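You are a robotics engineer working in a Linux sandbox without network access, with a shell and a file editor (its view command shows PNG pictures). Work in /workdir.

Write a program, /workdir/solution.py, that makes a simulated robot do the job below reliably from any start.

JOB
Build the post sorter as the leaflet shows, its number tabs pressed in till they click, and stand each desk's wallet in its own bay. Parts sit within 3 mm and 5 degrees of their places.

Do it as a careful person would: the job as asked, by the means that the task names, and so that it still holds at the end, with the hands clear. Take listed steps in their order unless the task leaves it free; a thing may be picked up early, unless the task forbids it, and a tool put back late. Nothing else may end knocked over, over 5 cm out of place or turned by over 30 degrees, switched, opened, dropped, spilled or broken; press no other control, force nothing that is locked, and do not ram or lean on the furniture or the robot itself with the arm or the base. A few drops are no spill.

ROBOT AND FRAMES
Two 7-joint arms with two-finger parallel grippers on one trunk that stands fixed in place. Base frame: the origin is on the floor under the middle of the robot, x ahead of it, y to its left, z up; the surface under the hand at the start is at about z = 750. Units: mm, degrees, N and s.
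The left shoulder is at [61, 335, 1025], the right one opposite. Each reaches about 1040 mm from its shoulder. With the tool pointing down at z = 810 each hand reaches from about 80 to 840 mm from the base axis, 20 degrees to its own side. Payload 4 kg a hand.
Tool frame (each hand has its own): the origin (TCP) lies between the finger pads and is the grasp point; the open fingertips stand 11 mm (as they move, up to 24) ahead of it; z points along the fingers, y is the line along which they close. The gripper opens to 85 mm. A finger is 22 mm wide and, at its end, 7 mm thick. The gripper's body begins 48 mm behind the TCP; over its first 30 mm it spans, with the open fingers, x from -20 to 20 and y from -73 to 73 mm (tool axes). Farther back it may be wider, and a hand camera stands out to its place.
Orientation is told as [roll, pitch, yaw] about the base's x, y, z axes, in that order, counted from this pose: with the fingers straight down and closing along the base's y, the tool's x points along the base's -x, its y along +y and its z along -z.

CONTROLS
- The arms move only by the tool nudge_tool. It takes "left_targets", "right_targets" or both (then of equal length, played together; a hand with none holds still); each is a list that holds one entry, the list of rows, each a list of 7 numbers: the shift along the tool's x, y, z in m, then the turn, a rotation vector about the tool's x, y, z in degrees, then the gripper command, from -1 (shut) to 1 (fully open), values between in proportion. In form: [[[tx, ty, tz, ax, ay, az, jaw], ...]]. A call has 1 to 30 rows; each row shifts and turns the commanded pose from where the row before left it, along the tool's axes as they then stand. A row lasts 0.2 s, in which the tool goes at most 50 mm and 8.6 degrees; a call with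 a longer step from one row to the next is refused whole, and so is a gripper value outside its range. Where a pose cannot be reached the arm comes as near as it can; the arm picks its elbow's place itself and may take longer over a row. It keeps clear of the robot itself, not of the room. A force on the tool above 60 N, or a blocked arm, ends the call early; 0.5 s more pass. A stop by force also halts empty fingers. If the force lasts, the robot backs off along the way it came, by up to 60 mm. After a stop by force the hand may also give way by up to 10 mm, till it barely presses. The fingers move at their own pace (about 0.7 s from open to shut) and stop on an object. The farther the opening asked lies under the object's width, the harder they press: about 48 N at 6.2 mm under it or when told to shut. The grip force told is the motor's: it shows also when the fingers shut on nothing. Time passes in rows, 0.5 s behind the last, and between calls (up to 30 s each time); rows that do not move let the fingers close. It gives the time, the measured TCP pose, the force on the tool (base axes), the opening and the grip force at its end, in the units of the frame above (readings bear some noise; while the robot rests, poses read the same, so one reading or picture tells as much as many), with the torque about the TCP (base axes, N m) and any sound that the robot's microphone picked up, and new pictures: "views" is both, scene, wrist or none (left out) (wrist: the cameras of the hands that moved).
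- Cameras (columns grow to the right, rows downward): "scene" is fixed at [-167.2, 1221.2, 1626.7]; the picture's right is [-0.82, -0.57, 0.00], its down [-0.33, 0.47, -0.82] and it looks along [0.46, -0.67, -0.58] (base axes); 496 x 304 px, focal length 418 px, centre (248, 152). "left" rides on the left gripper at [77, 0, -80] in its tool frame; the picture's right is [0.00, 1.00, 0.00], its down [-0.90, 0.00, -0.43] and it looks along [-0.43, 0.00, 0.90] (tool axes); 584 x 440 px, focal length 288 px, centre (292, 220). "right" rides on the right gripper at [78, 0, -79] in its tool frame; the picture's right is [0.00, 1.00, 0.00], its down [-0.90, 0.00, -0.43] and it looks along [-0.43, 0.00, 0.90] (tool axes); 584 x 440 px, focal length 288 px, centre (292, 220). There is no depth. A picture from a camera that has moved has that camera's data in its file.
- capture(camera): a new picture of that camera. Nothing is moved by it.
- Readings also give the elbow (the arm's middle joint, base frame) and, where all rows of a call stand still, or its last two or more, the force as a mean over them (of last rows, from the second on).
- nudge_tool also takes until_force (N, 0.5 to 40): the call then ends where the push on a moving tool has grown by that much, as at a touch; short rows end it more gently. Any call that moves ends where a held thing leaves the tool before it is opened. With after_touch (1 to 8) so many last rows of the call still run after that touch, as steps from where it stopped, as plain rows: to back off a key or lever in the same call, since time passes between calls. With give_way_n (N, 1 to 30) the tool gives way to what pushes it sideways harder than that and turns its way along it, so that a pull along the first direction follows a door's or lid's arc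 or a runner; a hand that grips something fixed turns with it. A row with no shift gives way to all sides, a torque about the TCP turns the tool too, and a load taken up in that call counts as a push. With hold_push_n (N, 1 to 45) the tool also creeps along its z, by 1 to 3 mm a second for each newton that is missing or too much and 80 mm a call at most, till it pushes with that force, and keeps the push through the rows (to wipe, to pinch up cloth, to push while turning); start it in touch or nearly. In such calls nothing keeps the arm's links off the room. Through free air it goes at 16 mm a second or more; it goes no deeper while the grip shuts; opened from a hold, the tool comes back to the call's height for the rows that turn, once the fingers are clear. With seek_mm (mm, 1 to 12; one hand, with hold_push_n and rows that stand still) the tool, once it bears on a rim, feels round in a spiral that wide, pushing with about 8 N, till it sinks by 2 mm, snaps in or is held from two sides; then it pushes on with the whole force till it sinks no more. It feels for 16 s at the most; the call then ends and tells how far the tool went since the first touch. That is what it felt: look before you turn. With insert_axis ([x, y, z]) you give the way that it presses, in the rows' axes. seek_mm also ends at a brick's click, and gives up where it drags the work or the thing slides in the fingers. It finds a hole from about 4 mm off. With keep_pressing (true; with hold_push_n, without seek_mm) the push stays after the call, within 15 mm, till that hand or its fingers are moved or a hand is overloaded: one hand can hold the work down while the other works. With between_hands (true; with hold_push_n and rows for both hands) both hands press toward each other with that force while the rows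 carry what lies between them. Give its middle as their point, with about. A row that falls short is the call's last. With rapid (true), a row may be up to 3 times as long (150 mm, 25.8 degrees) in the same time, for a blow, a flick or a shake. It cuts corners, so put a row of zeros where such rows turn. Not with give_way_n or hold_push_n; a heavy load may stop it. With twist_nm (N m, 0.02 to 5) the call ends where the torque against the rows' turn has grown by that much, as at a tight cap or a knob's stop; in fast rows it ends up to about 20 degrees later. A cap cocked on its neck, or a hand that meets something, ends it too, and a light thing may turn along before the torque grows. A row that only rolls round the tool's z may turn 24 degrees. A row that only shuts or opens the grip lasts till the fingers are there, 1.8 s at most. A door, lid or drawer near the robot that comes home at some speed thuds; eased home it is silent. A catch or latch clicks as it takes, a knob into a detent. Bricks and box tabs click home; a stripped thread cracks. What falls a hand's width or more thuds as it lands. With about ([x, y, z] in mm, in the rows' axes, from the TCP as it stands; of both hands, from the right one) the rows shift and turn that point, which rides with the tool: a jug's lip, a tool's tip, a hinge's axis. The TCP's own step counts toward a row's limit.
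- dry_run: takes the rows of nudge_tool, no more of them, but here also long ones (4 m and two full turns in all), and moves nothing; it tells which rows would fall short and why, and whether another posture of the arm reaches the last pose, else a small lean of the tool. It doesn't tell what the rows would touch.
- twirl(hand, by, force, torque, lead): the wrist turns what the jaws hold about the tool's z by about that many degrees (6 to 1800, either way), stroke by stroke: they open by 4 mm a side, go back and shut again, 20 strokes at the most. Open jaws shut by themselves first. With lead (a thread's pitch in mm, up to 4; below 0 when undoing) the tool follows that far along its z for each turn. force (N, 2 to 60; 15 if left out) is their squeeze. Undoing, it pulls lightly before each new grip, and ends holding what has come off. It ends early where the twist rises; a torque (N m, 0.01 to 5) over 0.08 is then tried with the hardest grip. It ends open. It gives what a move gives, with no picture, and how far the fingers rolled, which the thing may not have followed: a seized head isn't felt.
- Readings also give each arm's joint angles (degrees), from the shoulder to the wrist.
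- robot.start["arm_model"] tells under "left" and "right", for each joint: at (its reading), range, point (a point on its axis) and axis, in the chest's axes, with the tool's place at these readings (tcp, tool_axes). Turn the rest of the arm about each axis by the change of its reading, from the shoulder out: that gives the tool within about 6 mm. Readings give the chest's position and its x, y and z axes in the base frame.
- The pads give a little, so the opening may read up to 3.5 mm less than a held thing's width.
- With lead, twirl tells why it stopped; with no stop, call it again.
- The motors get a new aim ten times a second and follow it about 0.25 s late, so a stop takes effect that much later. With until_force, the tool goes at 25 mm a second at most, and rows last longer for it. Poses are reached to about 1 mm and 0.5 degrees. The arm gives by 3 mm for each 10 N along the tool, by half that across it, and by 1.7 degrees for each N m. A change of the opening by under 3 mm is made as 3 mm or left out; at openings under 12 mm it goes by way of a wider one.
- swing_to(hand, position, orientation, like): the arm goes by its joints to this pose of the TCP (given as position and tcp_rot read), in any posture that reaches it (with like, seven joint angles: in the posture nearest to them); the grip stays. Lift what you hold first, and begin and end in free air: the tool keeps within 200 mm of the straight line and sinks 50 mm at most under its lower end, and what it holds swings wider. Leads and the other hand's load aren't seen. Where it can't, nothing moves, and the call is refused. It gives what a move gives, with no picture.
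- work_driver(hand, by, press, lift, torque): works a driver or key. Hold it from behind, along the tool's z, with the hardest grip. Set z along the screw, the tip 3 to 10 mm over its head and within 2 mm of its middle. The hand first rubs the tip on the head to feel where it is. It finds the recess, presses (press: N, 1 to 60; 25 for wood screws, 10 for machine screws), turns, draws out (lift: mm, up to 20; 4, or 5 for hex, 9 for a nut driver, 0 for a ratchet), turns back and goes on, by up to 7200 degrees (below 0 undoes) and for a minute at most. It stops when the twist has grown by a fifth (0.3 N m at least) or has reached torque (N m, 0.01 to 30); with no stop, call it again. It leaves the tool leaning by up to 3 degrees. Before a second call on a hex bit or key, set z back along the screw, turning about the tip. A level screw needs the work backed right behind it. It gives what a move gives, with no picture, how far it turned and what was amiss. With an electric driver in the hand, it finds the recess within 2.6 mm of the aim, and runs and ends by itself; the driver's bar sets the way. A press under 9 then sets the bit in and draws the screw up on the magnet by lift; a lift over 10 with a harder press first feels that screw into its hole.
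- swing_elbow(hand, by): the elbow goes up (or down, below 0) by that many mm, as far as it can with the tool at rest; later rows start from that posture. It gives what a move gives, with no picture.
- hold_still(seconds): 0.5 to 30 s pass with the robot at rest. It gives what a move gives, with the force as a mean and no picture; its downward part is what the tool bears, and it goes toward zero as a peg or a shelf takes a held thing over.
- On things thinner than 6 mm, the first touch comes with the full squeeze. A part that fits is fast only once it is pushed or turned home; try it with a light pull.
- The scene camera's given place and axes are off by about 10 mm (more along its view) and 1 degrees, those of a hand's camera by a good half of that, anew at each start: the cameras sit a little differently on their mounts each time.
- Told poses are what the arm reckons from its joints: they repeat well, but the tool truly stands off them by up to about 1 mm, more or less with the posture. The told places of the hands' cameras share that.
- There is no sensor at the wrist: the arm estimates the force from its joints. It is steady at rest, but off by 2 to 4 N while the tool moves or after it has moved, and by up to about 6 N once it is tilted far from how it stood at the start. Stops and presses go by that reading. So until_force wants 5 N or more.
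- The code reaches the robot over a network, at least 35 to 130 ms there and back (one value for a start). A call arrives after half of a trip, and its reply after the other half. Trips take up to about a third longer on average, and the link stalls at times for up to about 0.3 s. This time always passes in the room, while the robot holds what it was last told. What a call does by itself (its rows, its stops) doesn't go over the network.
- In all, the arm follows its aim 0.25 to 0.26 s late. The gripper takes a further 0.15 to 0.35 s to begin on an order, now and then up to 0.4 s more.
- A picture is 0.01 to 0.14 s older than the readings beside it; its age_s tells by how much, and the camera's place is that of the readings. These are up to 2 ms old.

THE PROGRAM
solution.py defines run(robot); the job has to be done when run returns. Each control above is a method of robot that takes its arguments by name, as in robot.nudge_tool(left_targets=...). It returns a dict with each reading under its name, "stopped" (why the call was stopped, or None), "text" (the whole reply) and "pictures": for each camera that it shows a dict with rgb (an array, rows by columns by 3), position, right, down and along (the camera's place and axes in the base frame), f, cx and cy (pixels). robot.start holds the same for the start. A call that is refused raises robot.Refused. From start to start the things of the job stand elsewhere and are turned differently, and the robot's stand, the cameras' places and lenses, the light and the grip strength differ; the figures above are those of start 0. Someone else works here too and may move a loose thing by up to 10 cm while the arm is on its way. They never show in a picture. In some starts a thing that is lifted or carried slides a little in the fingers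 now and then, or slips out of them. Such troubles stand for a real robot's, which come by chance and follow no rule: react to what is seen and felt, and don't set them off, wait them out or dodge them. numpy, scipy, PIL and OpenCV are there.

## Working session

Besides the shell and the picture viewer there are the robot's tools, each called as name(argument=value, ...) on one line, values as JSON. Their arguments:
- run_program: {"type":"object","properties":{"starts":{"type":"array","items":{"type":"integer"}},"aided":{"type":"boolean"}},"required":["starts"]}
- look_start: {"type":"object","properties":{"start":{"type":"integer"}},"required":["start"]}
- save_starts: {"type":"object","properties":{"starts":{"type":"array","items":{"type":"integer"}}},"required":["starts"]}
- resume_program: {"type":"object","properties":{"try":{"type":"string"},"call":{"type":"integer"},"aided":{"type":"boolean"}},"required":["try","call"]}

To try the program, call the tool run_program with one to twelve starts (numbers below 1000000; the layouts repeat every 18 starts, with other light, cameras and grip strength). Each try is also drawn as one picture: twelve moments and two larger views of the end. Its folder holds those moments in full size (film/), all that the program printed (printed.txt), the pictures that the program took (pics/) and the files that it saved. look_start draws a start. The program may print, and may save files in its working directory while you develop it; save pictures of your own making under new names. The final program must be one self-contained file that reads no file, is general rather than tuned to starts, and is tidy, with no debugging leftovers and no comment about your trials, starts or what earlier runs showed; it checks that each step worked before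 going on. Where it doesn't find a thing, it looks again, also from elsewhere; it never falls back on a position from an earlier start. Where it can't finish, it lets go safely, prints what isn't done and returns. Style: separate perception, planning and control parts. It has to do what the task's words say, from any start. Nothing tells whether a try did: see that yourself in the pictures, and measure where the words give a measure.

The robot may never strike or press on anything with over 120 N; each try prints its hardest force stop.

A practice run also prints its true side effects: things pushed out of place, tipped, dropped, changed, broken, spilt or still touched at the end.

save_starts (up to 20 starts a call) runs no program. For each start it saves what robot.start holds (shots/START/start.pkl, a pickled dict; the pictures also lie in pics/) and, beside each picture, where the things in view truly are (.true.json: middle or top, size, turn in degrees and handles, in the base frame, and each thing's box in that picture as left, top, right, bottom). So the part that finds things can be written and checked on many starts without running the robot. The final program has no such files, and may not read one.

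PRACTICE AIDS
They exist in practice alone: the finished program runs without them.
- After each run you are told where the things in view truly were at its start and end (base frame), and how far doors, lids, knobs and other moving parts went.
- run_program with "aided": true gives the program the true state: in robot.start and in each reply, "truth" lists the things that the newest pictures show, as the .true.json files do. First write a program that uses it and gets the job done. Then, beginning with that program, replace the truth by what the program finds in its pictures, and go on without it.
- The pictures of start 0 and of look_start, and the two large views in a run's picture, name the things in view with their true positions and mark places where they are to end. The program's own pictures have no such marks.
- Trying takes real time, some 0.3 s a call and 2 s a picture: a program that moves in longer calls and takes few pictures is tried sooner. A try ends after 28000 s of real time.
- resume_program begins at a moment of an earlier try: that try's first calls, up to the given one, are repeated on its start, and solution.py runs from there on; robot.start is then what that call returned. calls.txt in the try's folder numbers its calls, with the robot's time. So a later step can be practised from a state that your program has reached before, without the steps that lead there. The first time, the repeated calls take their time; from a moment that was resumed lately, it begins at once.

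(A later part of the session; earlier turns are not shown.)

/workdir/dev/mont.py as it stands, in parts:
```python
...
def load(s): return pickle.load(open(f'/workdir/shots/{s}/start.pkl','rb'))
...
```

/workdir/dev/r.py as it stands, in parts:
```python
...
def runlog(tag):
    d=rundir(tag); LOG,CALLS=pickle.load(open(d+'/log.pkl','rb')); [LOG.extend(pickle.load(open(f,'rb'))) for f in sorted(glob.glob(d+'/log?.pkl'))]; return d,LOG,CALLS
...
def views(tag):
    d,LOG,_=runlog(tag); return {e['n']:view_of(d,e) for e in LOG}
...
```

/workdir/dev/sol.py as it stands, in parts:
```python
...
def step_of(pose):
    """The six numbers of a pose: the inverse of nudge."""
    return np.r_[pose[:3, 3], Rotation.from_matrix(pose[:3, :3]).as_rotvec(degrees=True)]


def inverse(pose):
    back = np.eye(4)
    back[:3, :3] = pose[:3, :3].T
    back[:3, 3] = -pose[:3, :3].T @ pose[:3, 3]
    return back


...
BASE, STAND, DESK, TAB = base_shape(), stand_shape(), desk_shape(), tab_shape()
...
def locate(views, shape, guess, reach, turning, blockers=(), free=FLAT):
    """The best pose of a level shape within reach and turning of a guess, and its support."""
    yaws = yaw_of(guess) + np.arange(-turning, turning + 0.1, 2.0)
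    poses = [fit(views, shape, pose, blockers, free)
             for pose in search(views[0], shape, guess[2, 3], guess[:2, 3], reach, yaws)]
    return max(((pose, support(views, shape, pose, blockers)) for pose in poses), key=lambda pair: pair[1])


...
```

```bash
cd /workdir && cat src/40_control.py src/30_kinematics.py; cat dev/wrap.py dev/r.py dev/c.py dev/m1.py dev/m2.py dev/m3.py
```

```text
# ======================================================================================
# Control
# ======================================================================================

GIVE = 0.3  # of the arm along the fingers, in mm for each N
SWING_HEIGHT = 1070.0  # from where a move by the joints stays clear of the desk's things


class Arm:
    """One arm: keeps track of the commanded pose and turns poses into rows."""

    def __init__(self, robot, side):
        self.robot, self.side = robot, side
        self.kinematics = Kinematics(robot.start, side)
        self.reading = robot.start
        self.aim = self.pose
        self.moves = 1  # how many readings the aim has been checked against
        self.jaw = 1.0
        self.mount = np.eye(4)  # from the camera's told pose to its true one
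        self.grey = np.ones(3)  # the base's colour in the camera
        self.sounds = ""  # all that was heard in this arm's moves

    def _read(self, name):
        return np.array(self.reading[f"{self.side}_{name}"], float)

    @property
    def pose(self):
        pose = shift(*self._read("position"))
        pose[:3, :3] = Rotation.from_euler("xyz", self._read("tcp_rot"), degrees=True).as_matrix()
        return pose @ DOWN

    @property
    def joints(self):
        return self._read("joint angles")

    @property
    def posture(self):
        return Posture(self.kinematics, self.joints, self.aim)

    @property
    def width(self):
        return float(self._read("width"))

    def is_gripping(self):
        """Whether the fingers are shut on something; a slack grip is read again."""
        for _ in range(3):
            if self.width > 1.5 and self._read("finger_force") > 8:
                return True
            if self.width < (self.jaw + 1) * 85 / 2 + 1.5:
                break
            Arm.play(self, [self.aim])
        return False

    def _call(self, control, **arguments):
        try:
            self.reading = getattr(self.robot, control)(**arguments)
        except self.robot.Refused as refusal:
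            raise Trouble(f"{control} was refused: {refusal}") from None
        self.sounds += str(self.reading.get("heard", ""))
        return self.reading["stopped"]

    def _rows(self, path):
        rows, last = [], self.aim
        for pose in path:
            step = step_of(inverse(last) @ pose)
            rows.append([*map(float, step[:3] / 1000), *map(float, step[3:]), self.jaw])
            last = pose
        return rows

    def play(self, path, **options):
        """Goes through the poses; returns why the move was stopped, or None."""
        for first in range(0, len(path), 30):
            part = path[first:first + 30]
            before = self.aim
            stopped = self._call("nudge_tool", **{f"{self.side}_targets": [self._rows(part)]}, **options)
            self.aim = part[-1]
            if stopped:
                self.aim = self._aim_after_stop(before, part[-1])
                return stopped
        return None

    def _aim_after_stop(self, start, goal):
        """A stopped move leaves the aim on its line, as far along as the tool got."""
        way = goal[:3, 3] - start[:3, 3]
        along = (self.pose[:3, 3] - start[:3, 3]) @ way / max(way @ way, 1e-6)
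        aim = shift(*(along * way)) @ start
        aim[:3, :3] = min((start, goal), key=lambda pose: angle_between(pose, self.pose))[:3, :3]
        if distance(aim, self.pose) > 3:
            aim[:3, 3] = self.pose[:3, 3]
        return aim if angle_between(aim, self.pose) < 1.5 else self.pose

    def follow(self, legs):
        """Moves through free air along the paths, with a halt after each."""
        for path in filter(None, legs):
            for _ in range(3):
                if stopped := self.play(path):
                    raise Trouble(f"the {self.side} arm did not get there: {stopped}")
                if self._check_aim():
                    break
                path = line(self.aim, path[-1])
            else:
                raise Trouble(f"the {self.side} arm does not reach {np.round(path[-1][:3, 3])}")

    def _check_aim(self):
        """Corrects the aim by where the tool rests in free air; tells whether the two agreed."""
        for _ in range(2):
            if distance(self.pose, self.aim) < 3 and angle_between(self.pose, self.aim) < 1.2:
                self.moves += 1
                error = step_of(inverse(self.aim) @ self.pose)
                share = 0.5 if distance(self.pose, self.aim) < 1.6 else 1  # small errors are partly stiction
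                self.aim = self.aim @ nudge(np.r_[share * error[:3], error[3:] / min(self.moves, 25)])
                return True
            self.play([self.aim])  # the arm may still be settling
        self.aim, self.moves = self.pose, 1
        return False

    def move(self, goal, mm=40.0):
        """A straight move through free air."""
        self.follow([self.kinematics.path(self.aim, goal, mm=mm)])

    def rise(self, by):
        self.move(shift(z=by) @ self.aim, mm=25)

    def feel(self, goal, force, mm=4.0):
        """A slow straight move that ends at a touch; tells whether there was one."""
        return self.play(self.kinematics.path(self.aim, goal, mm=mm), until_force=force) is not None

    def push(self, path, force, **options):
        """Goes through the poses while pushing along the fingers with that force; then eases off."""
        self.play(path, hold_push_n=force, **options)
        for _ in range(4):
            self.aim = self.pose
            force = -self._read("wrist_force") @ self.aim[:3, 2]
            if force > 6:
                self.aim = self.aim @ shift(z=GIVE * force)
                self.play([self.pose])
        self.moves = 0

    def swing(self, joints):
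        """Goes by the joints into a posture."""
        pose = self.kinematics.forward(joints)[0]
        turns = Rotation.from_matrix((pose @ DOWN)[:3, :3]).as_euler("xyz", degrees=True)
        self._call("swing_to", hand=self.side, position=pose[:3, 3].tolist(), orientation=turns.tolist(),
                   like=joints.tolist())
        self.aim, self.moves = self.pose, 1

    def set_fingers(self, width):
        jaw = float(np.clip(2 * width / 85 - 1, -1, 1))
        if jaw != self.jaw:
            self.jaw = jaw
            self.play([self.aim])

    def look(self):
        """A picture from the hand's camera, with the arm at rest."""
        self.play([self.aim])
        picture = self.robot.capture(camera=self.side)["pictures"][self.side]
        return View(picture, self.pose, self.width, self.mount, self.grey)


class Hand(Arm):
    """An arm that finds its way among the things and carries them, while its partner is parked."""

    def __init__(self, robot, side, world):
        super().__init__(robot, side)
        self.world = world
        self.partner = None
        self.load = None  # the thing in the fingers
        self.hold = None  # the tool in its frame
        self.origin = None  # its pose before it was taken

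    @property
    def solid(self):
        held = moved(self.load.shape.boxes, inverse(self.hold)) if self.load else []
        return hand(self.width) + held

    @property
    def obstacles(self):
        return Obstacles(self.world.boxes(self.load))

    @property
    def is_parked(self):
        return np.abs(self.joints - PARKED).max() < 10

    def play(self, path, **options):
        stopped = super().play(path, **options)
        if self.load:
            self.load.pose = self.pose @ inverse(self.hold)
            if not self.is_gripping():
                lost, self.load, self.aim = self.load, None, self.pose
                fallen = at_height(lost.pose, self.origin[2, 3])
                lost.pose = self.origin if distance(fallen, self.origin) < 30 else fallen
                lost.is_lost = lost.shape is TAB
                raise Trouble(f"the {lost.name} slipped out of the fingers")
        return stopped

    def go(self, goal):
        """Goes up, over the things and down to goal."""
        wish = self.posture, goal, self.solid, self.obstacles
        route = plan_route(*wish)
        if route.room < 0:
            route = max(route, plan_detour(*wish), key=lambda route: route.room)
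        if route.room < -5:
            raise Trouble(f"the {self.side} arm finds no way to {np.round(goal[:3, 3])}")
        self.partner.park()
        self.follow(route.legs)

    def park(self):
        """Rises well above the things and swings aside; this also undoes the elbow's drift."""
        if self.is_parked:
            return
        if self.aim[2, 3] < SWING_HEIGHT - 30:
            outward = (self.aim[:3, 3] - self.kinematics.shoulder) * (1, 1, 0)
            inner = shift(*(440 / np.linalg.norm(outward) - 1) * outward) @ self.aim
            goals = [self.aim, straightened(self.aim), straightened(inner)]
            routes = [plan_route(self.posture, at_height(goal, SWING_HEIGHT), self.solid, self.obstacles, lowest)
                      for lowest in (930, 0) for goal in goals]
            self.follow(max(routes, key=lambda route: min(route.room, 12)).legs or [self.lift_path()])
        self.swing(PARKED)

    def lift_path(self):
        return self.kinematics.path(self.aim, at_height(self.aim, SWING_HEIGHT))

    def choose(self, thing, grips, goals, will_do=lambda goal: True):
        """The best carry or None; the arm parks first where that makes it easier."""
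        wish = thing, grips, goals, Obstacles(self.world.boxes(thing)), will_do
        carry = best_carry(self.posture, *wish)
        if not self.is_parked and (carry is None or carry.cost > carry.grip.cost + 5):
            other = best_carry(self.kinematics.parked(), *wish)
            if other and (carry is None or other.cost < carry.cost - 4):
                self.park()
                return other
        return carry

    def look_from(self, eyes, target, subject=(), yaw=180):
        """A view of a point that belongs to the things named as subject."""
        blockers = self.world.boxes(self.load, *subject)
        route = plan_view(self.posture, self.solid, target, eyes, yaw, blockers, self.obstacles)
        if route is None and not self.is_parked:
            self.park()
            return self.look_from(eyes, target, subject, yaw)
        if route is None:
            raise Trouble(f"there is no way to look at {np.round(target)}")
        self.partner.park()
        self.follow(route.legs)
        return self.look()

    def look_at(self, target, heights, subject=(), yaw=180):
        return self.look_from(eyes_above(self.kinematics.shoulder, target, heights), target, subject, yaw)

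    def approach(self, thing, grip):
        """Goes to just above a thing, and looks at it."""
        self.set_fingers(grip.opening)
        self.go(shift(z=HOVER) @ thing.pose @ grip.tool)
        return self.look()

    def take(self, thing, grip):
        """From just above the thing: goes down round it and shuts the fingers."""
        goal, above = thing.pose @ grip.tool, self.aim[2, 3]
        if distance(at_height(goal, above), self.aim) > 1.5 or angle_between(goal, self.aim) > 2:
            self.move(at_height(goal, above))
        if self.feel(goal, 9):
            self.move(at_height(self.aim, above))
            raise Trouble(f"the fingers met something on their way to the {thing.name}")
        self.set_fingers(grip.width - grip.squeeze)
        if not (self.is_gripping() and -4 < self.width - grip.width < 2):
            self.set_fingers(grip.opening)
            self.move(at_height(self.aim, above))
            raise Trouble(f"the fingers did not shut on the {thing.name}")
        off = step_of(inverse(goal) @ self.pose) * (1, 0, 1, 0, 1, 0)  # the fingers centre what they shut on
        self.load, self.hold, self.origin = thing, grip.tool @ nudge(off), thing.pose

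    def bring(self, goal):
        """Carries the load to just above goal; from near the desk's edge it first comes in low."""
        tool = shift(z=16) @ goal @ self.hold
        self.follow(plan_way_in(self.posture, self.load, tool, self.solid, self.obstacles, self.world["desk"]))
        self.go(tool)

    def lower(self, goal, force, beyond=6.0):
        """Feels straight down with the load toward goal; returns how far above it the load stays."""
        tool = goal @ self.hold
        if distance(at_height(tool, self.aim[2, 3]), self.aim) > 0.3 or angle_between(tool, self.aim) > 0.2:
            self.move(at_height(tool, self.aim[2, 3]))
        self.feel(shift(z=-beyond) @ tool, force)
        return self.pose[2, 3] - tool[2, 3]

    def seek(self, goal, force):
        """Feels round for the hole on whose rim the load bears; returns how far above goal the load stays."""
        self.push(2 * [self.aim], force, seek_mm=3, insert_axis=(-self.aim[2, :3]).tolist())
        return self.load.pose[2, 3] - goal[2, 3]

    def drag(self, thing, tool, way):
        """From just above: bears on a thing with the shut fingertips and slides it over the desk."""
        self.move(at_height(tool, self.aim[2, 3]))
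        self.feel(shift(z=-6) @ tool, 7)
        if abs(self.pose[2, 3] - tool[2, 3]) > 3:
            self.rise(HOVER)
            raise Trouble(f"the fingertips did not come down on the {thing.name}")
        start, bearing = self.pose, shift(z=-8 * GIVE) @ self.aim
        self.play(2 * [bearing] + line(bearing, way @ bearing, mm=10))
        thing.pose = shift(*(self.pose - start)[:2, 3]) @ thing.pose
        self.rise(HOVER)

    def press(self, tool, force):
        """Presses with the shut fingertips on what is right below them, at tool; returns how far above it stays."""
        self.set_fingers(0)
        self.move(shift(z=7) @ tool)
        self.feel(shift(z=-3) @ tool, 6, mm=3)
        self.push(8 * [self.aim], force)
        above = self.pose[2, 3] - tool[2, 3]
        self.rise(10)
        return above

    def set_down(self, goal):
        """From above goal: lowers the load till it rests, and lets go."""
        load = self.load
        if self.lower(goal, 12, beyond=25) > 11 and load.carrier:
            self.seek(goal, 12)
        self.release(self.width + 12)
        load.pose = goal

    def release(self, opening):
        """Lets go of the load and rises clear of it."""
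        self.load = None
        self.set_fingers(opening)
        self.rise(HOVER)
# ======================================================================================
# Planning: the arm's joints and the tool's paths
# ======================================================================================

REACH = 720.0  # from the shoulder to the wrist, with the elbow still a little bent
PARKED = np.array([-44, 18, 0, 75, 0, 87, 0])  # joint angles: high up, at the arm's own side


def line(start, goal, laps=0, mm=40.0, degrees=8.0):
    """Poses along the straight way, the yaw going round by so many extra laps."""
    yaws = [yaw_of(pose @ DOWN) for pose in (start, goal)]
    leans = [step_of(turn(z=-yaw) @ pose @ DOWN)[3:] for yaw, pose in zip(yaws, (start, goal))]
< truncated lines 338-339 >
...)
    count = int(np.ceil(max(distance(start, goal) / mm, turning / degrees, 1e-6)))
    shares = np.arange(1, count + 1) / count
    if count > 3:  # start and end gently
        speeds = np.r_[0.35, 0.7, np.ones(count - 2), 0.7, 0.35]
        shares = np.cumsum(speeds) / speeds.sum()
    return [place(*(start[:3, 3] + s * (goal[:3, 3] - start[:3, 3])), yaws[0] + s * swing)
            @ turn(*(leans[0] + s * (leans[1] - leans[0]))) @ DOWN for s in shares]


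def straightened(tool):
    return place(*tool[:3, 3], yaw_of(tool @ DOWN)) @ DOWN


class Kinematics:
    """Foretells how the joints will move along a path of the tool."""

    def __init__(self, start, side):
        model = start["arm_model"][side]
        chest = shift(*start["chest position"])
        self.rest = np.array(model["at"], float)
        self.limits = np.array(model["range"], float)
        self.limits[:4] = (-125, 125), (-40, 110), (-120, 120), (15, self.limits[3, 1])  # elbow up and bent
        self.limits[5, 0] = 10  # the wrist bent too
        self.points = apply(chest, model["point"])
        self.axes = np.array(model["axis"], float)
        self.tool = chest @ shift(*model["tcp"])
        self.tool[:3, :3] = Rotation.from_matrix(np.array(model["tool_axes"]).T).as_matrix()
        self.shoulder = self.points[1]
        self.wrist = apply(inverse(self.tool), self.points[5])

    def within_reach(self, pose):
        return 245 < np.linalg.norm(apply(pose, self.wrist) - self.shoulder) < REACH

    def leaned(self, pose):
        """The pose, leaned toward the shoulder as far as the arm's length asks."""
        for _ in range(4):
            tip, wrist = pose[:3, 3], apply(pose, self.wrist)
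            span = np.linalg.norm(wrist - self.shoulder)
            if span < REACH + 0.1:
                break
            axis = np.cross(wrist - tip, self.shoulder - wrist) / span
            pose = shift(*tip) @ turn(*np.degrees((span - REACH) * axis / (axis @ axis))) @ shift(*-tip) @ pose
        return pose

    def path(self, start, goal, laps=0, mm=40.0, degrees=8.0):
        """The straight way to goal, on which the tool leans where it would be out of reach."""
        poses = [start]
        for pose in map(self.leaned, line(start, goal, laps, mm, degrees)):
            is_steep = np.trace(poses[-1][:3, :3].T @ pose[:3, :3]) < 1 + 2 * np.cos(np.radians(8.4))
            poses += line(poses[-1], pose) if is_steep else [pose]
        return poses[1:]

    def forward(self, joints):
        """The tool's pose and its Jacobian (m and rad per rad)."""
        pose, points, axes = np.eye(4), [], []
        for point, axis, angle in zip(self.points, self.axes, joints - self.rest):
            points.append(apply(pose, point))
            axes.append(pose[:3, :3] @ axis)
            hinge = turn(*(axis * angle))
            hinge[:3, 3] = point - hinge[:3, :3] @ point
            pose = pose @ hinge
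        pose = pose @ self.tool
        levers = (pose[:3, 3] - np.array(points)) / 1000
        return pose, np.c_[np.cross(axes, levers), axes].T

    def spare(self, joints):
        """How far each joint is from its limits, in degrees; the last needs only half the room."""
        return np.minimum(joints - self.limits[:, 0], self.limits[:, 1] - joints) * (1, 1, 1, 1, 1, 1, 2)

    def follow(self, joints, path):
        """The joints at the path's end, and the least room to a limit that they approach on the way."""
        joints, room, at_first = np.array(joints, float), np.inf, self.spare(joints)
        for goal in path:
            for _ in range(8):
                pose, jacobian = self.forward(joints)
                spin = cv2.Rodrigues(goal[:3, :3] @ pose[:3, :3].T)[0].ravel()
                miss = np.r_[(goal[:3, 3] - pose[:3, 3]) / 1000, spin]
                if np.abs(miss).max() < 0.002:
                    break
                damped = jacobian @ jacobian.T + 1e-4 * np.eye(6)
                joints += np.degrees(jacobian.T @ np.linalg.solve(damped, miss))
            else:
                return joints, -np.inf
            spare = self.spare(joints)
            room = np.min(spare, initial=room, where=spare < at_first - 1)
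        return joints, room

    def parked(self):
        return Posture(self, PARKED, self.forward(PARKED)[0])

    def best_laps(self, joints, start, goal):
        """The way round to goal that leaves the joints the most room: laps, end joints, room."""
        best = None
        for laps in (0, -1, 1):
            path = self.path(start, goal, laps)
            if laps and len(path) > 56:
                continue
            end, room = self.follow(joints, path[1::2] + path[-1:])
            worth = min(room, 15) - 2 * abs(laps)
            if best is None or worth > best[0]:
                best = worth, laps, end, room
            if worth >= 13:
                break
        return best[1:]


@dataclass
class Posture:
    kinematics: Kinematics
    joints: np.ndarray
    tool: np.ndarray
import pickle, copy, time, traceback
np.set_printoptions(suppress=True, linewidth=220, precision=2)
class Counting:
    n = 0; limit = 1700
    def __init__(s, robot): s.robot = robot; s.start = robot.start
    def __getattr__(s, name):
        f = getattr(s.robot, name)
        if name == 'Refused' or not callable(f): return f
        def g(*a, **k):
            t = time.time(); Counting.n += 1; r = f(*a, **k)
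            CALLS.append((Counting.n, name, k, {x: y for x, y in r.items() if x not in ('pictures', 'truth')}))
            if r.get('time', 0) > Counting.limit: raise RuntimeError('dev time limit')
            if r.get('heard'): print(f'  {Counting.n} heard', r['heard'])
            if name == 'capture': Counting.pic = r['pictures'][k['camera']]
            REAL[name] = REAL.get(name, 0) + time.time() - t
            return r
        return g
LOG = []; CALLS = []; REAL = {}; AIMS = []
_look = Hand.look
def _logged(self):
    v = _look(self)
    LOG.append(dict(pic={**Counting.pic, 'rgb': cv2.imencode('.png', Counting.pic['rgb'])[1]}, aim=self.aim, n=Counting.n, side=self.side, tool=v.tool, width=self.width, mount=self.mount, joints=self.joints, load=self.load and self.load.name, grey=self.grey,
                    things={k: (t.pose.copy(), next((n for n, s in globals().items() if s is t.shape), None)) for k, t in self.world.things.items()}))
    return v
Hand.look = _logged
_play = Arm.play
def _played(self, path, **k):
    r = _play(self, path, **k); AIMS.append((Counting.n, self.side, self.aim, self.pose, self.joints, path)); return r
Arm.play = _played
def r1(a): return np.round(np.array(a, float), 1).tolist()
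def trace(cls, name, fmt, before=lambda *a, **k: None):
    f = getattr(cls, name)
    def g(*a, **k):
        b = before(*a, **k); r = f(*a, **k); print(f'  {Counting.n} {name}', fmt(r, b, *a, **k)); return r
    setattr(cls, name, g)
def sound(arm): return arm.reading.get('heard', '')
def dstep(a, b): return r1(step_of(inverse(a) @ b))
def force(arm): return r1(arm._read('wrist_force'))
trace(Hand, 'take', lambda r, b, s, th, g: f'{th.name} {s.side} tilt {np.degrees(np.arccos(-s.pose[2,2])):.0f} w {s.width:.1f}/{g.width:.1f} cost {g.cost:.0f} off {dstep(g.tool, s.hold)} t={s.reading["time"]:.0f}')
trace(Hand, 'lower', lambda r, b, s, goal, *a, **k: f'above {r:.1f} err {dstep(goal, s.load.pose)} F {force(s)} {sound(s)}')
trace(Hand, 'press', lambda r, b, s, tool, f: f'{f} above {r:.1f} {s.sounds}')
trace(Hand, 'drag', lambda r, b, s, th, tool, way: f'{th.name} {r1(way[:2,3])} {s.side}')
trace(Scout, 'confirm', lambda r, b, s, v, th: f'{th.name} {r} {dstep(b, th.pose)} sup {support([v], th.shape, th.pose, s.world.boxes(th)):.2f}', lambda s, v, th: th.pose)
trace(Scout, 'confirm_sorter', lambda r, b, s, v: f'{r} {dstep(b, s.world["base"].pose)}', lambda s, v: s.world['base'].pose)
trace(Hand, 'seek', lambda r, b, s, goal, *a, **k: f'above {r:.1f} err {dstep(goal, s.load.pose)} F {force(s)} {s.sounds} t={s.reading["time"]-b:.1f}', lambda s, *a: s.reading['time'])
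trace(Scout, 'refind', lambda r, b, s, th: f'{th.name} {dstep(b, th.pose)}', lambda s, th: th.pose)
trace(Scout, 'refind_tab', lambda r, b, s, th: f'{th.name} at {r1(th.pose[:3,3])} up {np.round(th.pose[2,:3],2)}')
_study = study_tab
def study_tab(views, *a):
    r = _study(views, *a); print(f'  {Counting.n} study {len(views)} views score {r[1]:.2f}'); return r
trace(Arm, 'swing', lambda r, b, s, j: f'{s.side} {r1(s.joints - j)}')
def state(job):
    return dict(things=[(t.name, next(n for n, s in globals().items() if s is t.shape), t.pose.copy(), t.carrier and t.carrier.name) for t in job.world.things.values()],
        world={k: v for k, v in job.world.__dict__.items() if k != 'things'},
        arms={a.side: {k: copy.deepcopy(v) for k, v in a.__dict__.items() if k in ('aim', 'moves', 'jaw', 'mount', 'grey')} for a in (job.left, job.right)})
def checkpoint(job, tag):
    c = next(c for c in CALLS[::-1] if c[1] != 'capture')
    pickle.dump((c[0], state(job)), open(f'ck_{tag}.pkl', 'wb')); print(f'== checkpoint {tag} call {c[0]} t={c[3].get("time")}')
def restored(robot, path, S):
    st = pickle.load(open(f'/workdir/shots/{S}/start.pkl', 'rb')); robot.start = {**st, **robot.start}
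    Counting.n, d = pickle.load(open(path, 'rb')); job = Job(robot)
    for name, sh, pose, _ in d['things']: job.world.add(name, globals()[sh], pose)
    for name, _, _, c in d['things']: job.world[name].carrier = c and job.world[c]
    job.world.__dict__.update(d['world'])
    for a in (job.left, job.right): a.__dict__.update(d['arms'][a.side])
    return job
def run(robot):
    import sys, builtins
    out = open('trace.txt', 'w', buffering=1); brief = []
    def p(*a):
        builtins.print(*a, file=out)
        if not str(a[0]).startswith(('  ', '==')): brief.append(' '.join(map(str, a)))
    globals()['print'] = p
    t0 = time.time()
    try: main(Counting(robot))
    except Exception: print(traceback.format_exc()[-500:])
    pickle.dump((LOG[:70], CALLS), open('log.pkl', 'wb')); [pickle.dump(LOG[k:k + 70], open(f'log{k // 70}.pkl', 'wb')) for k in range(70, len(LOG), 70)]; pickle.dump(AIMS, open('aims.pkl', 'wb')); builtins.print('\n'.join(brief)[-700:]); builtins.print('real', round(time.time() - t0), 'calls', Counting.n, {k: round(v) for k, v in REAL.items()})
def resumed(robot, pattern):
    import glob, re
    def miss(f):
        a = pickle.load(open(f, 'rb'))[1]['arms']
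        return sum(np.linalg.norm(a[h]['aim'][:3, 3] - robot.start[h + '_position']) for h in a)
    f = min(glob.glob('/workdir/runs/' + pattern), key=miss); print('==', f, miss(f))
    return restored(robot, f, int(re.search(r'start(\d+)', f)[1]) % 18)
from t import *
import os
def rundir(tag): return sorted(glob.glob(f'/workdir/runs/{tag}*'))[-1]
def runlog(tag):
    d=rundir(tag); LOG,CALLS=pickle.load(open(d+'/log.pkl','rb')); [LOG.extend(pickle.load(open(f,'rb'))) for f in sorted(glob.glob(d+'/log?.pkl'))]; return d,LOG,CALLS
def view_of(d,e,off=0):
    if 'pic' in e: pic={**e['pic'],'rgb':cv2.imdecode(e['pic']['rgb'],1)}
    else:
        f=sorted(glob.glob(d+'/pics/*left.png'))[1:][[x['n'] for x in runlog(os.path.basename(d))[1]].index(e['n'])]
        pic=json.load(open(f[:-3]+'json')); pic['rgb']=cv2.imread(f)[...,::-1]
    v=View(pic,e['tool'],e['width'],e['mount'],e.get('grey')); v.raw=pic['rgb']; v.things={k:(getattr(sol,s) if s else None,p) for k,(p,s) in e['things'].items()}; v.n=e['n']; v.load=e['load']
    return v
def views(tag):
    d,LOG,_=runlog(tag); return {e['n']:view_of(d,e) for e in LOG}
def overlay(v,names=None,sc=2,crop=None):
    items=[(s,p) for k,(s,p) in v.things.items() if s is not None and len(s.points) and (names is None or any(n in k for n in names))]
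    im=None; raw=v.raw
    im=cv2.resize(v.raw,None,fx=sc,fy=sc,interpolation=cv2.INTER_CUBIC)[...,::-1].copy()
    allb=[b.grown(-.3) for k,(s,p) in v.things.items() if s is not None for b in moved(s.boxes,p)]
    for shape,pose in items:
        P=apply(pose,shape.points); seen=v.shows(P,allb)
        for u in v.project(P[seen]): cv2.circle(im,tuple((((u+.5)*sc-.5)*16).astype(int)),10,(255,0,255),-1,cv2.LINE_AA,4)
    for k,(s,p) in v.things.items():
        if 'tab' in k and (names is None or any(n in k for n in names)):
            for b in moved(s.boxes,p):
                h=cv2.convexHull((((v.project(apply(b.pose,b.half*CORNERS))+.5)*sc-.5)*16).astype(np.int32)); cv2.polylines(im,[h],True,(255,255,0),1,cv2.LINE_AA,4)
    if crop: im=im[int(crop[1]*sc):int(crop[3]*sc),int(crop[0]*sc):int(crop[2]*sc)]
    cv2.putText(im,str(v.n),(4,18),0,.6,(0,255,0),2)
    return im
if __name__=='__main__':
    tag,cols,sc,names=sys.argv[1],int(sys.argv[2]),float(sys.argv[3]),sys.argv[4]
    d,LOG,_=runlog(tag); L={e['n']:e for e in LOG}; ims=[]
    for a in sys.argv[5:]:
        n,*c=a.split(':'); ims.append(overlay(view_of(d,L[int(n)]),None if names=='*' else names.split(','),sc,tuple(map(int,c[0].split(','))) if c else None))
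    show(ims,cols)
from r import *
d,LOG,C=runlog(sys.argv[1])
for n,name,k,r in C:
    if int(sys.argv[2])<=n<=int(sys.argv[3]) and name!='capture':
        h='right' if 'right_targets' in k or k.get('hand')=='right' else 'left'
        rows=k.get(h+'_targets',[[[0]*7]])[0]
        print(n,h[0],len(rows),(np.sum(rows,0)[:3]*1000).round(1),k.get('until_force',''),r[h+'_position'],r[h+'_tcp_rot'],'F',r[h+'_wrist_force'],'M',r[h+'_moment'],'w',r[h+'_width'],r[h+'_finger_force'],(r['stopped'] or '')[:70],r.get('heard',''))
def main(robot):
    Counting.limit = 2400
    job = Job(robot); job.scout.survey(); checkpoint(job, 'survey')
    for k, (step, names) in enumerate([*job.stages, job.stages[3]]):
        job.work_through(step, names)
        checkpoint(job, f's{k}')
    job.finish()
def main(robot):
    job = resumed(robot, '022_start*/ck_s2.pkl'); Counting.limit = 1300
    step, names = job.stages[3]
    job.work_through(step, names[:3])
def main(robot):
    Counting.limit = 2600
    job = Job(robot); job.scout.survey(); checkpoint(job, 'survey'); rng = np.random.default_rng(int(robot.start['left_position'][0] * 10)); arm = job.left
    def let_fall(tab, carry, seating):
        job.pick(arm, tab, carry.grip)
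        arm.rise(rng.uniform(25, 110))
        for _ in range(50):
            goal = shift(*rng.uniform(-55, 55, 2)) @ arm.aim @ turn(*rng.uniform(-15, 15, 2))
            if arm.obstacles.clearance(arm.solid, line(arm.aim, goal, mm=5)) > 6 and (inverse(job.world['desk'].pose) @ goal)[0, 3] > 65:
                arm.move(goal); break
        arm.release(40); tab.is_lost = True
        print(f'== fell {tab.name} t={arm.reading["time"]:.0f}'); raise StopIteration
    job.mount = let_fall
    for k in range(40):
        if arm.reading['time'] > 2000: break
        name = f'{DESKS[k // 4 % 6]} tab'
        try: job.work_through(job.fit_tab, [name]); print('FAILED', name)
        except StopIteration: pass
```

```bash
cd /workdir && cat runs/026_start39/trace.txt | head -30; cat > dev/t56.py <<'EOF'
from r import *
d,LOG,C=runlog('026_start39')
for e in LOG: print(e['n'],e['side'],np.round(e['tool'][:3,3]),np.round(step_of(e['mount']),2))
EOF
cd dev && python t56.py | head -40; cat t.py | head -60
```

```text
  1 swing right [1.0, 0.0, 1.4, 0.0, -0.3, 0.1, 0.4]
  50 swing left [1.2, 0.1, 1.8, 0.0, -0.5, 0.1, 0.5]
Looking again, as the right camera does not show the base clearly.
  64 swing right [-0.3, 0.0, -0.4, -0.1, 0.1, 0.1, -0.1]
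  83 swing left [1.2, -0.2, 1.8, 0.4, -0.5, -0.4, 0.5]
ain
    job = Job(robot); job.scout.survey(); checkpoint(job, 'survey')
                      ~~~~~~~~~~~~~~~~^^
  File "solution.py", line 1620, in survey
    step()
    ~~~~^^
  File "solution.py", line 1613, in <lambda>
    lambda: self.calibrate(self.right, [])):
            ~~~~~~~~~~~~~~^^^^^^^^^^^^^^^^
  File "solution.py", line 1662, in calibrate
    raise Trouble(f"the {arm.side} camera does not show the base clearly")
<run_path>.Trouble: the right camera does not show the base clearly

4 left [ 336.  640. 1153.] [-1.39 -0.79 -4.42  0.13  0.15 -0.89]
7 left [ 507.  640. 1152.] [-1.39 -0.79 -4.42  0.13  0.15 -0.89]
10 left [ 496.  320. 1154.] [-1.39 -0.79 -4.42  0.13  0.15 -0.89]
13 left [ 556.   10. 1153.] [-1.39 -0.79 -4.42  0.13  0.15 -0.89]
16 left [ 346. -110. 1152.] [-1.39 -0.79 -4.42  0.13  0.15 -0.89]
19 left [ 336.  230. 1153.] [-1.39 -0.79 -4.42  0.13  0.15 -0.89]
22 left [ 466.  317. 1021.] [-1.39 -0.79 -4.42  0.13  0.15 -0.89]
25 left [519. 326. 972.] [-1.39 -0.79 -4.42  0.13  0.15 -0.89]
28 left [510. 317. 911.] [-1.39 -0.79 -4.42  0.13  0.15 -0.89]
31 left [518. 310. 972.] [-1.39 -0.79 -4.42  0.13  0.15 -0.89]
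34 left [574. 280. 941.] [-1.39 -0.79 -4.42  0.13  0.15 -0.89]
37 left [ 510.  669. 1026.] [-1.39 -0.79 -4.42  0.13  0.15 -0.89]
40 left [ 563.   41. 1026.] [-1.39 -0.79 -4.42  0.13  0.15 -0.89]
43 left [ 361.   28. 1026.] [-1.39 -0.79 -4.42  0.13  0.15 -0.89]
46 left [ 280. -215. 1025.] [-1.39 -0.79 -4.42  0.13  0.15 -0.89]
49 left [ 395.  586. 1052.] [-1.39 -0.79 -4.42  0.13  0.15 -0.89]
53 right [498. 222. 976.] [0. 0. 0. 0. 0. 0.]
56 right [495. 297. 911.] [0. 0. 0. 0. 0. 0.]
59 right [499. 278. 967.] [0. 0. 0. 0. 0. 0.]
62 right [494. 275. 946.] [0. 0. 0. 0. 0. 0.]
67 left [ 345.  670. 1114.] [-1.39 -0.79 -4.42  0.13  0.15 -0.89]
70 left [ 515.  669. 1114.] [-1.39 -0.79 -4.42  0.13  0.15 -0.89]
73 left [ 505.  350. 1114.] [-1.39 -0.79 -4.42  0.13  0.15 -0.89]
76 left [ 566.   40. 1114.] [-1.39 -0.79 -4.42  0.13  0.15 -0.89]
79 left [ 355.  -81. 1113.] [-1.39 -0.79 -4.42  0.13  0.15 -0.89]
82 left [ 344.  259. 1113.] [-1.39 -0.79 -4.42  0.13  0.15 -0.89]
86 right [498. 222. 974.] [0. 0. 0. 0. 0. 0.]
89 right [495. 298. 908.] [0. 0. 0. 0. 0. 0.]
92 right [499. 278. 966.] [0. 0. 0. 0. 0. 0.]
95 right [494. 275. 945.] [0. 0. 0. 0. 0. 0.]
import sys,pickle,json,time,glob
sys.path.insert(0,'/workdir/dev')
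from sol import *
import sol
def truth(S):
    d={}
    for f in glob.glob(f'/workdir/shots/{S}/pics/*.true.json'):
        j=json.load(open(f)); j=j if isinstance(j,list) else j.get('things',j)
        for t in j: d[(t['name'],tuple(t.get('centre',t.get('middle'))))]=t
    return list(d.values())
def load(S,mount=None):
    log=pickle.load(open(f'/workdir/data/{S}.pkl','rb') if isinstance(S,int) else open(S,'rb'))
    mount=np.eye(4) if mount is None else mount
    vs=[]; grey=np.ones(3)
    for e in log:
        v=View(e[1],e[2],e[3],mount,grey); v.raw=e[1]['rgb']; v.tag=e[0]; vs.append(v)
    return vs
def draw(v,items,sc=2,crop=None,block=()):
    im=cv2.resize(v.raw,None,fx=sc,fy=sc,interpolation=cv2.INTER_CUBIC)[...,::-1].copy()
    for shape,pose in items:
        P=apply(pose,shape.points); seen=v.shows(P,[*[b.grown(-.3) for b in moved(shape.boxes,pose)],*block])
        for u in v.project(P[seen]): cv2.circle(im,tuple((((u+.5)*sc-.5)*16).astype(int)),12,(255,0,255),-1,cv2.LINE_AA,4)
    if crop is not None:
        c=(np.array(crop)*sc).astype(int); im=np.pad(im,((400*sc,400*sc),(400*sc,400*sc),(0,0)))[c[1]+400*sc:c[3]+400*sc,c[0]+400*sc:c[2]+400*sc]
    return im
def show(ims,cols,out='/workdir/v/a.png'):
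    H=max(i.shape[0] for i in ims);W=max(i.shape[1] for i in ims)
    ims=[np.pad(i,((0,H-i.shape[0]),(0,W-i.shape[1]),(0,0))) for i in ims]
    while len(ims)%cols: ims.append(np.zeros_like(ims[0]))
    cv2.imwrite(out,np.vstack([np.hstack(ims[r:r+cols]) for r in range(0,len(ims),cols)]))
def xy(p): return np.round([*p[:3,3],yaw_of(p)],2)
np.set_printoptions(suppress=True,linewidth=200,precision=2)
def cal(S):
    m,b=pickle.load(open('/workdir/data/cal.pkl','rb'))[S]; vs=load(S,m.copy()); vs[0].grey[:]=vs[1].colour_at(apply(b,[[x,y,DECK] for x in (-105,-63,-21,21,63,105) for y in (-30,0,30)])); return vs,b
def geofit(views,make,par,pose,names,free=(0,1,5),block=(),reaches=(5,3,2,2)):
    """make(par)->(Shape) with same sample count for small changes"""
    par=dict(par)
    for r in reaches:
        sh=make(par); obs=[]
        for v in views:
            P=apply(pose,sh.points); seen=v.shows(P,[*[b.grown(-.3) for b in moved(sh.boxes,pose)],*block]); idx=np.flatnonzero(seen)
            if len(idx)==0: continue
            px,ac,f=find_edges(v,P[idx],sh.tangents[idx]@pose[:3,:3].T,sh.signs[idx],r); obs.append((v,idx[f],px[f],ac[f]))
        J=[]
        for n in names:
            for eps in (1e-3,-1e-3):
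                q=make({**par,n:par[n]+eps}).points
                if q.shape==sh.points.shape: break
            J.append((q-sh.points)/eps)
        J=np.array(J).reshape(len(names),*sh.points.shape)
        def ps(x):
            st=np.zeros(6); st[list(free)]=x[len(names):]; return shift(*pose[:3,3])@nudge(st)@shift(*-pose[:3,3])@pose
        def res(x):
            P=apply(ps(x),sh.points+np.tensordot(x[:len(names)],J,1))
            return np.concatenate([((v.project(P[i])-px)*ac).sum(1) for v,i,px,ac in obs]+[0.02*x])
        x=least_squares(res,np.zeros(len(names)+len(free)),loss='cauchy',f_scale=max(.4,r/4)).x
        pose=ps(x)
        for n,d in zip(names,x): par[n]+=d
    return par,pose
```

```bash
cd /workdir/dev && python r.py 026_start39 2 1.2 base 53 56 59 62; cat > t56.py <<'EOF'
from r import *
V=views('026_start39')
for n in (53,56,59,62):
    v=V[n]; b=v.things['base'][1]
    for free in ((0,1,2,5),(0,1,2,3,4,5)):
        p,s=locate([v],BASE,b,30,4,free=free); print(n,free,round(s,2),np.round(step_of(inverse(b)@p),1), round(v.faint,1))
EOF
python t56.py | head -40
```

```text
53 (0, 1, 2, 5) 0.65 [-1.   0.4  7.5  0.   0.   0.2] 1.2
53 (0, 1, 2, 3, 4, 5) 0.63 [-0.6 -0.4  4.7 -1.9 -1.7  0.7] 1.2
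56 (0, 1, 2, 5) 0.27 [ -2.2 -10.7  -2.3   0.    0.    0.1] 1.2
56 (0, 1, 2, 3, 4, 5) 0.42 [-2.  -9.9  1.2  2.8  3.8 -1.4] 1.2
59 (0, 1, 2, 5) 0.38 [4.1 6.6 3.2 0.  0.  0.5] 1.2
59 (0, 1, 2, 3, 4, 5) 0.56 [ 2.2 -1.5  3.2 -1.9 -3.5  0.7] 1.2
62 (0, 1, 2, 5) 0.36 [ 3.3 -0.9  3.   0.   0.   0.1] 1.2
62 (0, 1, 2, 3, 4, 5) 0.49 [ 2.8 -1.1  2.  -2.6 -0.1  0.3] 1.2
```

View /workdir/v/a.png

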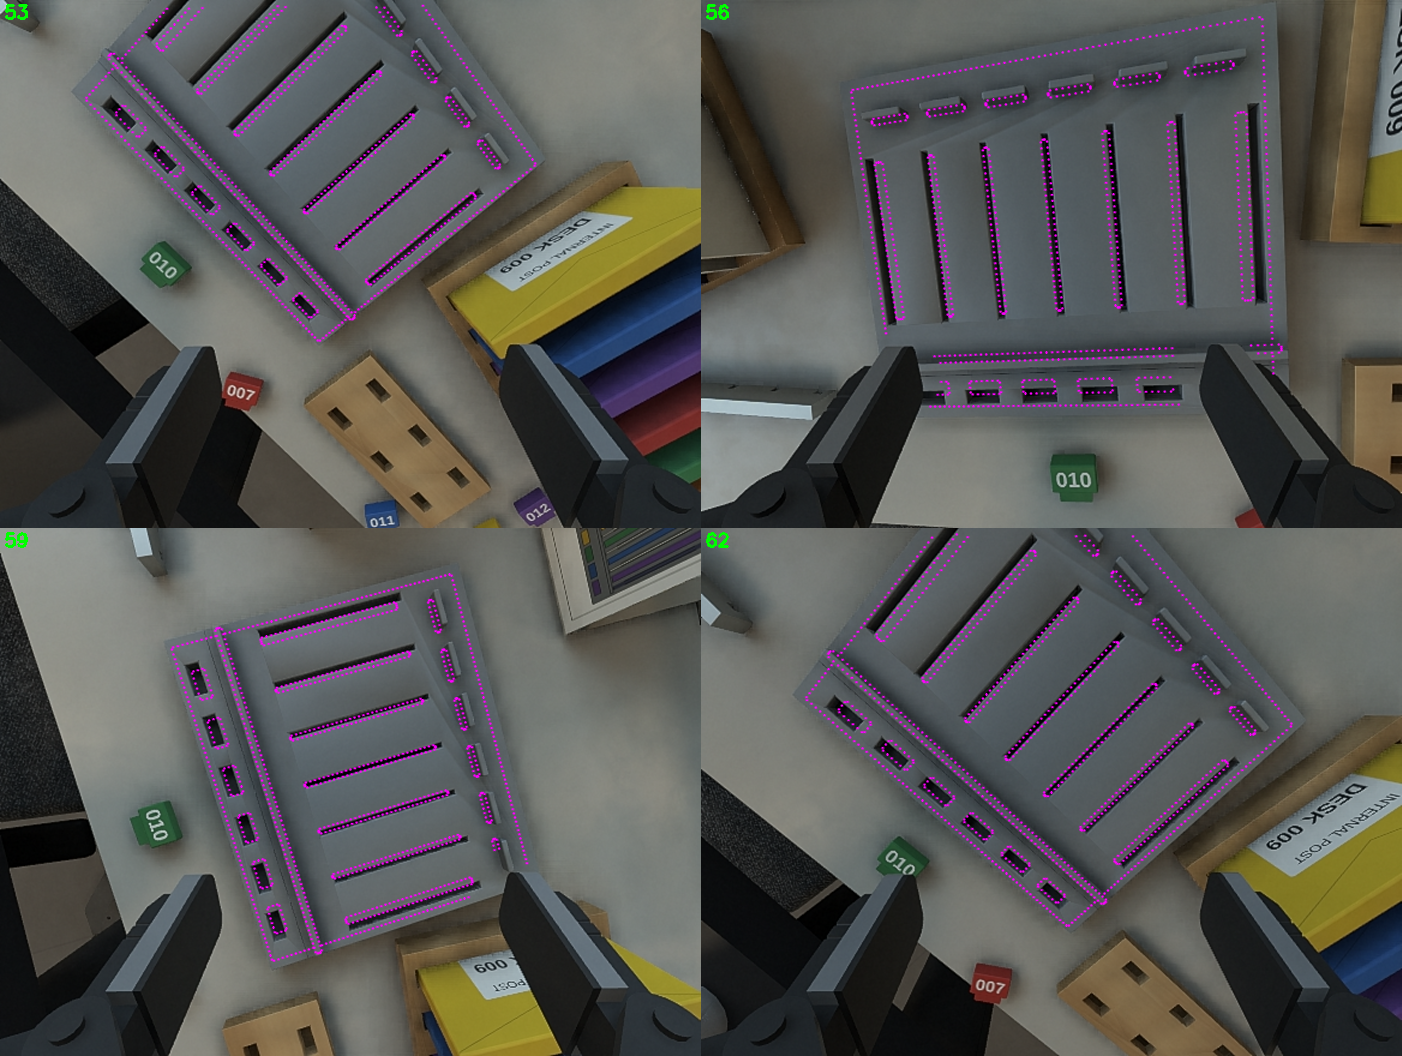

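```bash
cd /workdir/dev && cat > t57.py <<'EOF'
from r import *
Z=[]
for f in sorted(glob.glob('/workdir/runs/02[26]*/ck_survey.pkl')):
    a=pickle.load(open(f,'rb'))[1]['arms']
    Z+= [step_of(a[h]['mount']) for h in a]
Z=np.array(Z); print(len(Z)); print(Z.std(0), Z.mean(0)); print(np.abs(Z).max(0)); print(np.sort(Z[:,2]).round(1))
EOF
python t57.py | head -40; ls /workdir/runs | tail -50 | tr '\n' ' '; df -h /workdir | tail -1
```

```text
44
[3.14 4.04 7.1  0.35 0.34 0.36] [-0.63  0.03  0.03  0.04  0.04 -0.02]
[ 6.71 11.6  17.06  0.96  0.93  0.97]
[-11.7 -11.4 -11.1 -10.1  -9.9  -9.9  -8.5  -8.   -7.7  -7.4  -6.   -5.1  -4.4  -4.   -3.7  -3.4  -3.1  -2.8  -1.1  -0.8   0.1   0.6   0.7   1.4   2.3   2.4   2.4   2.4   3.9   4.    4.1   4.2   5.
   5.    5.2   6.4   6.6   7.2   8.2   8.6   9.1  10.3  14.6  17.1]
012_start13 012_start14 012_start15 012_start16 012_start17 012_start9 013_start0 014_start0 015_start0 015_start1 015_start4 016_start0 017_start0 018_start0 018_start4 019_start0 019_start4 020_start0 021_start19 021_start20 021_start21 021_start23 022_start24 022_start25 022_start26 022_start27 022_start28 022_start29 022_start30 022_start31 022_start32 022_start33 022_start34 022_start35 023_start28 024_start31 025_start20 025_start31 026_start36 026_start37 026_start38 026_start39 026_start40 026_start41 026_start42 026_start43 026_start44 026_start45 026_start46 026_start47 /dev/vda        252G  4.7G   77G   6% /
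```

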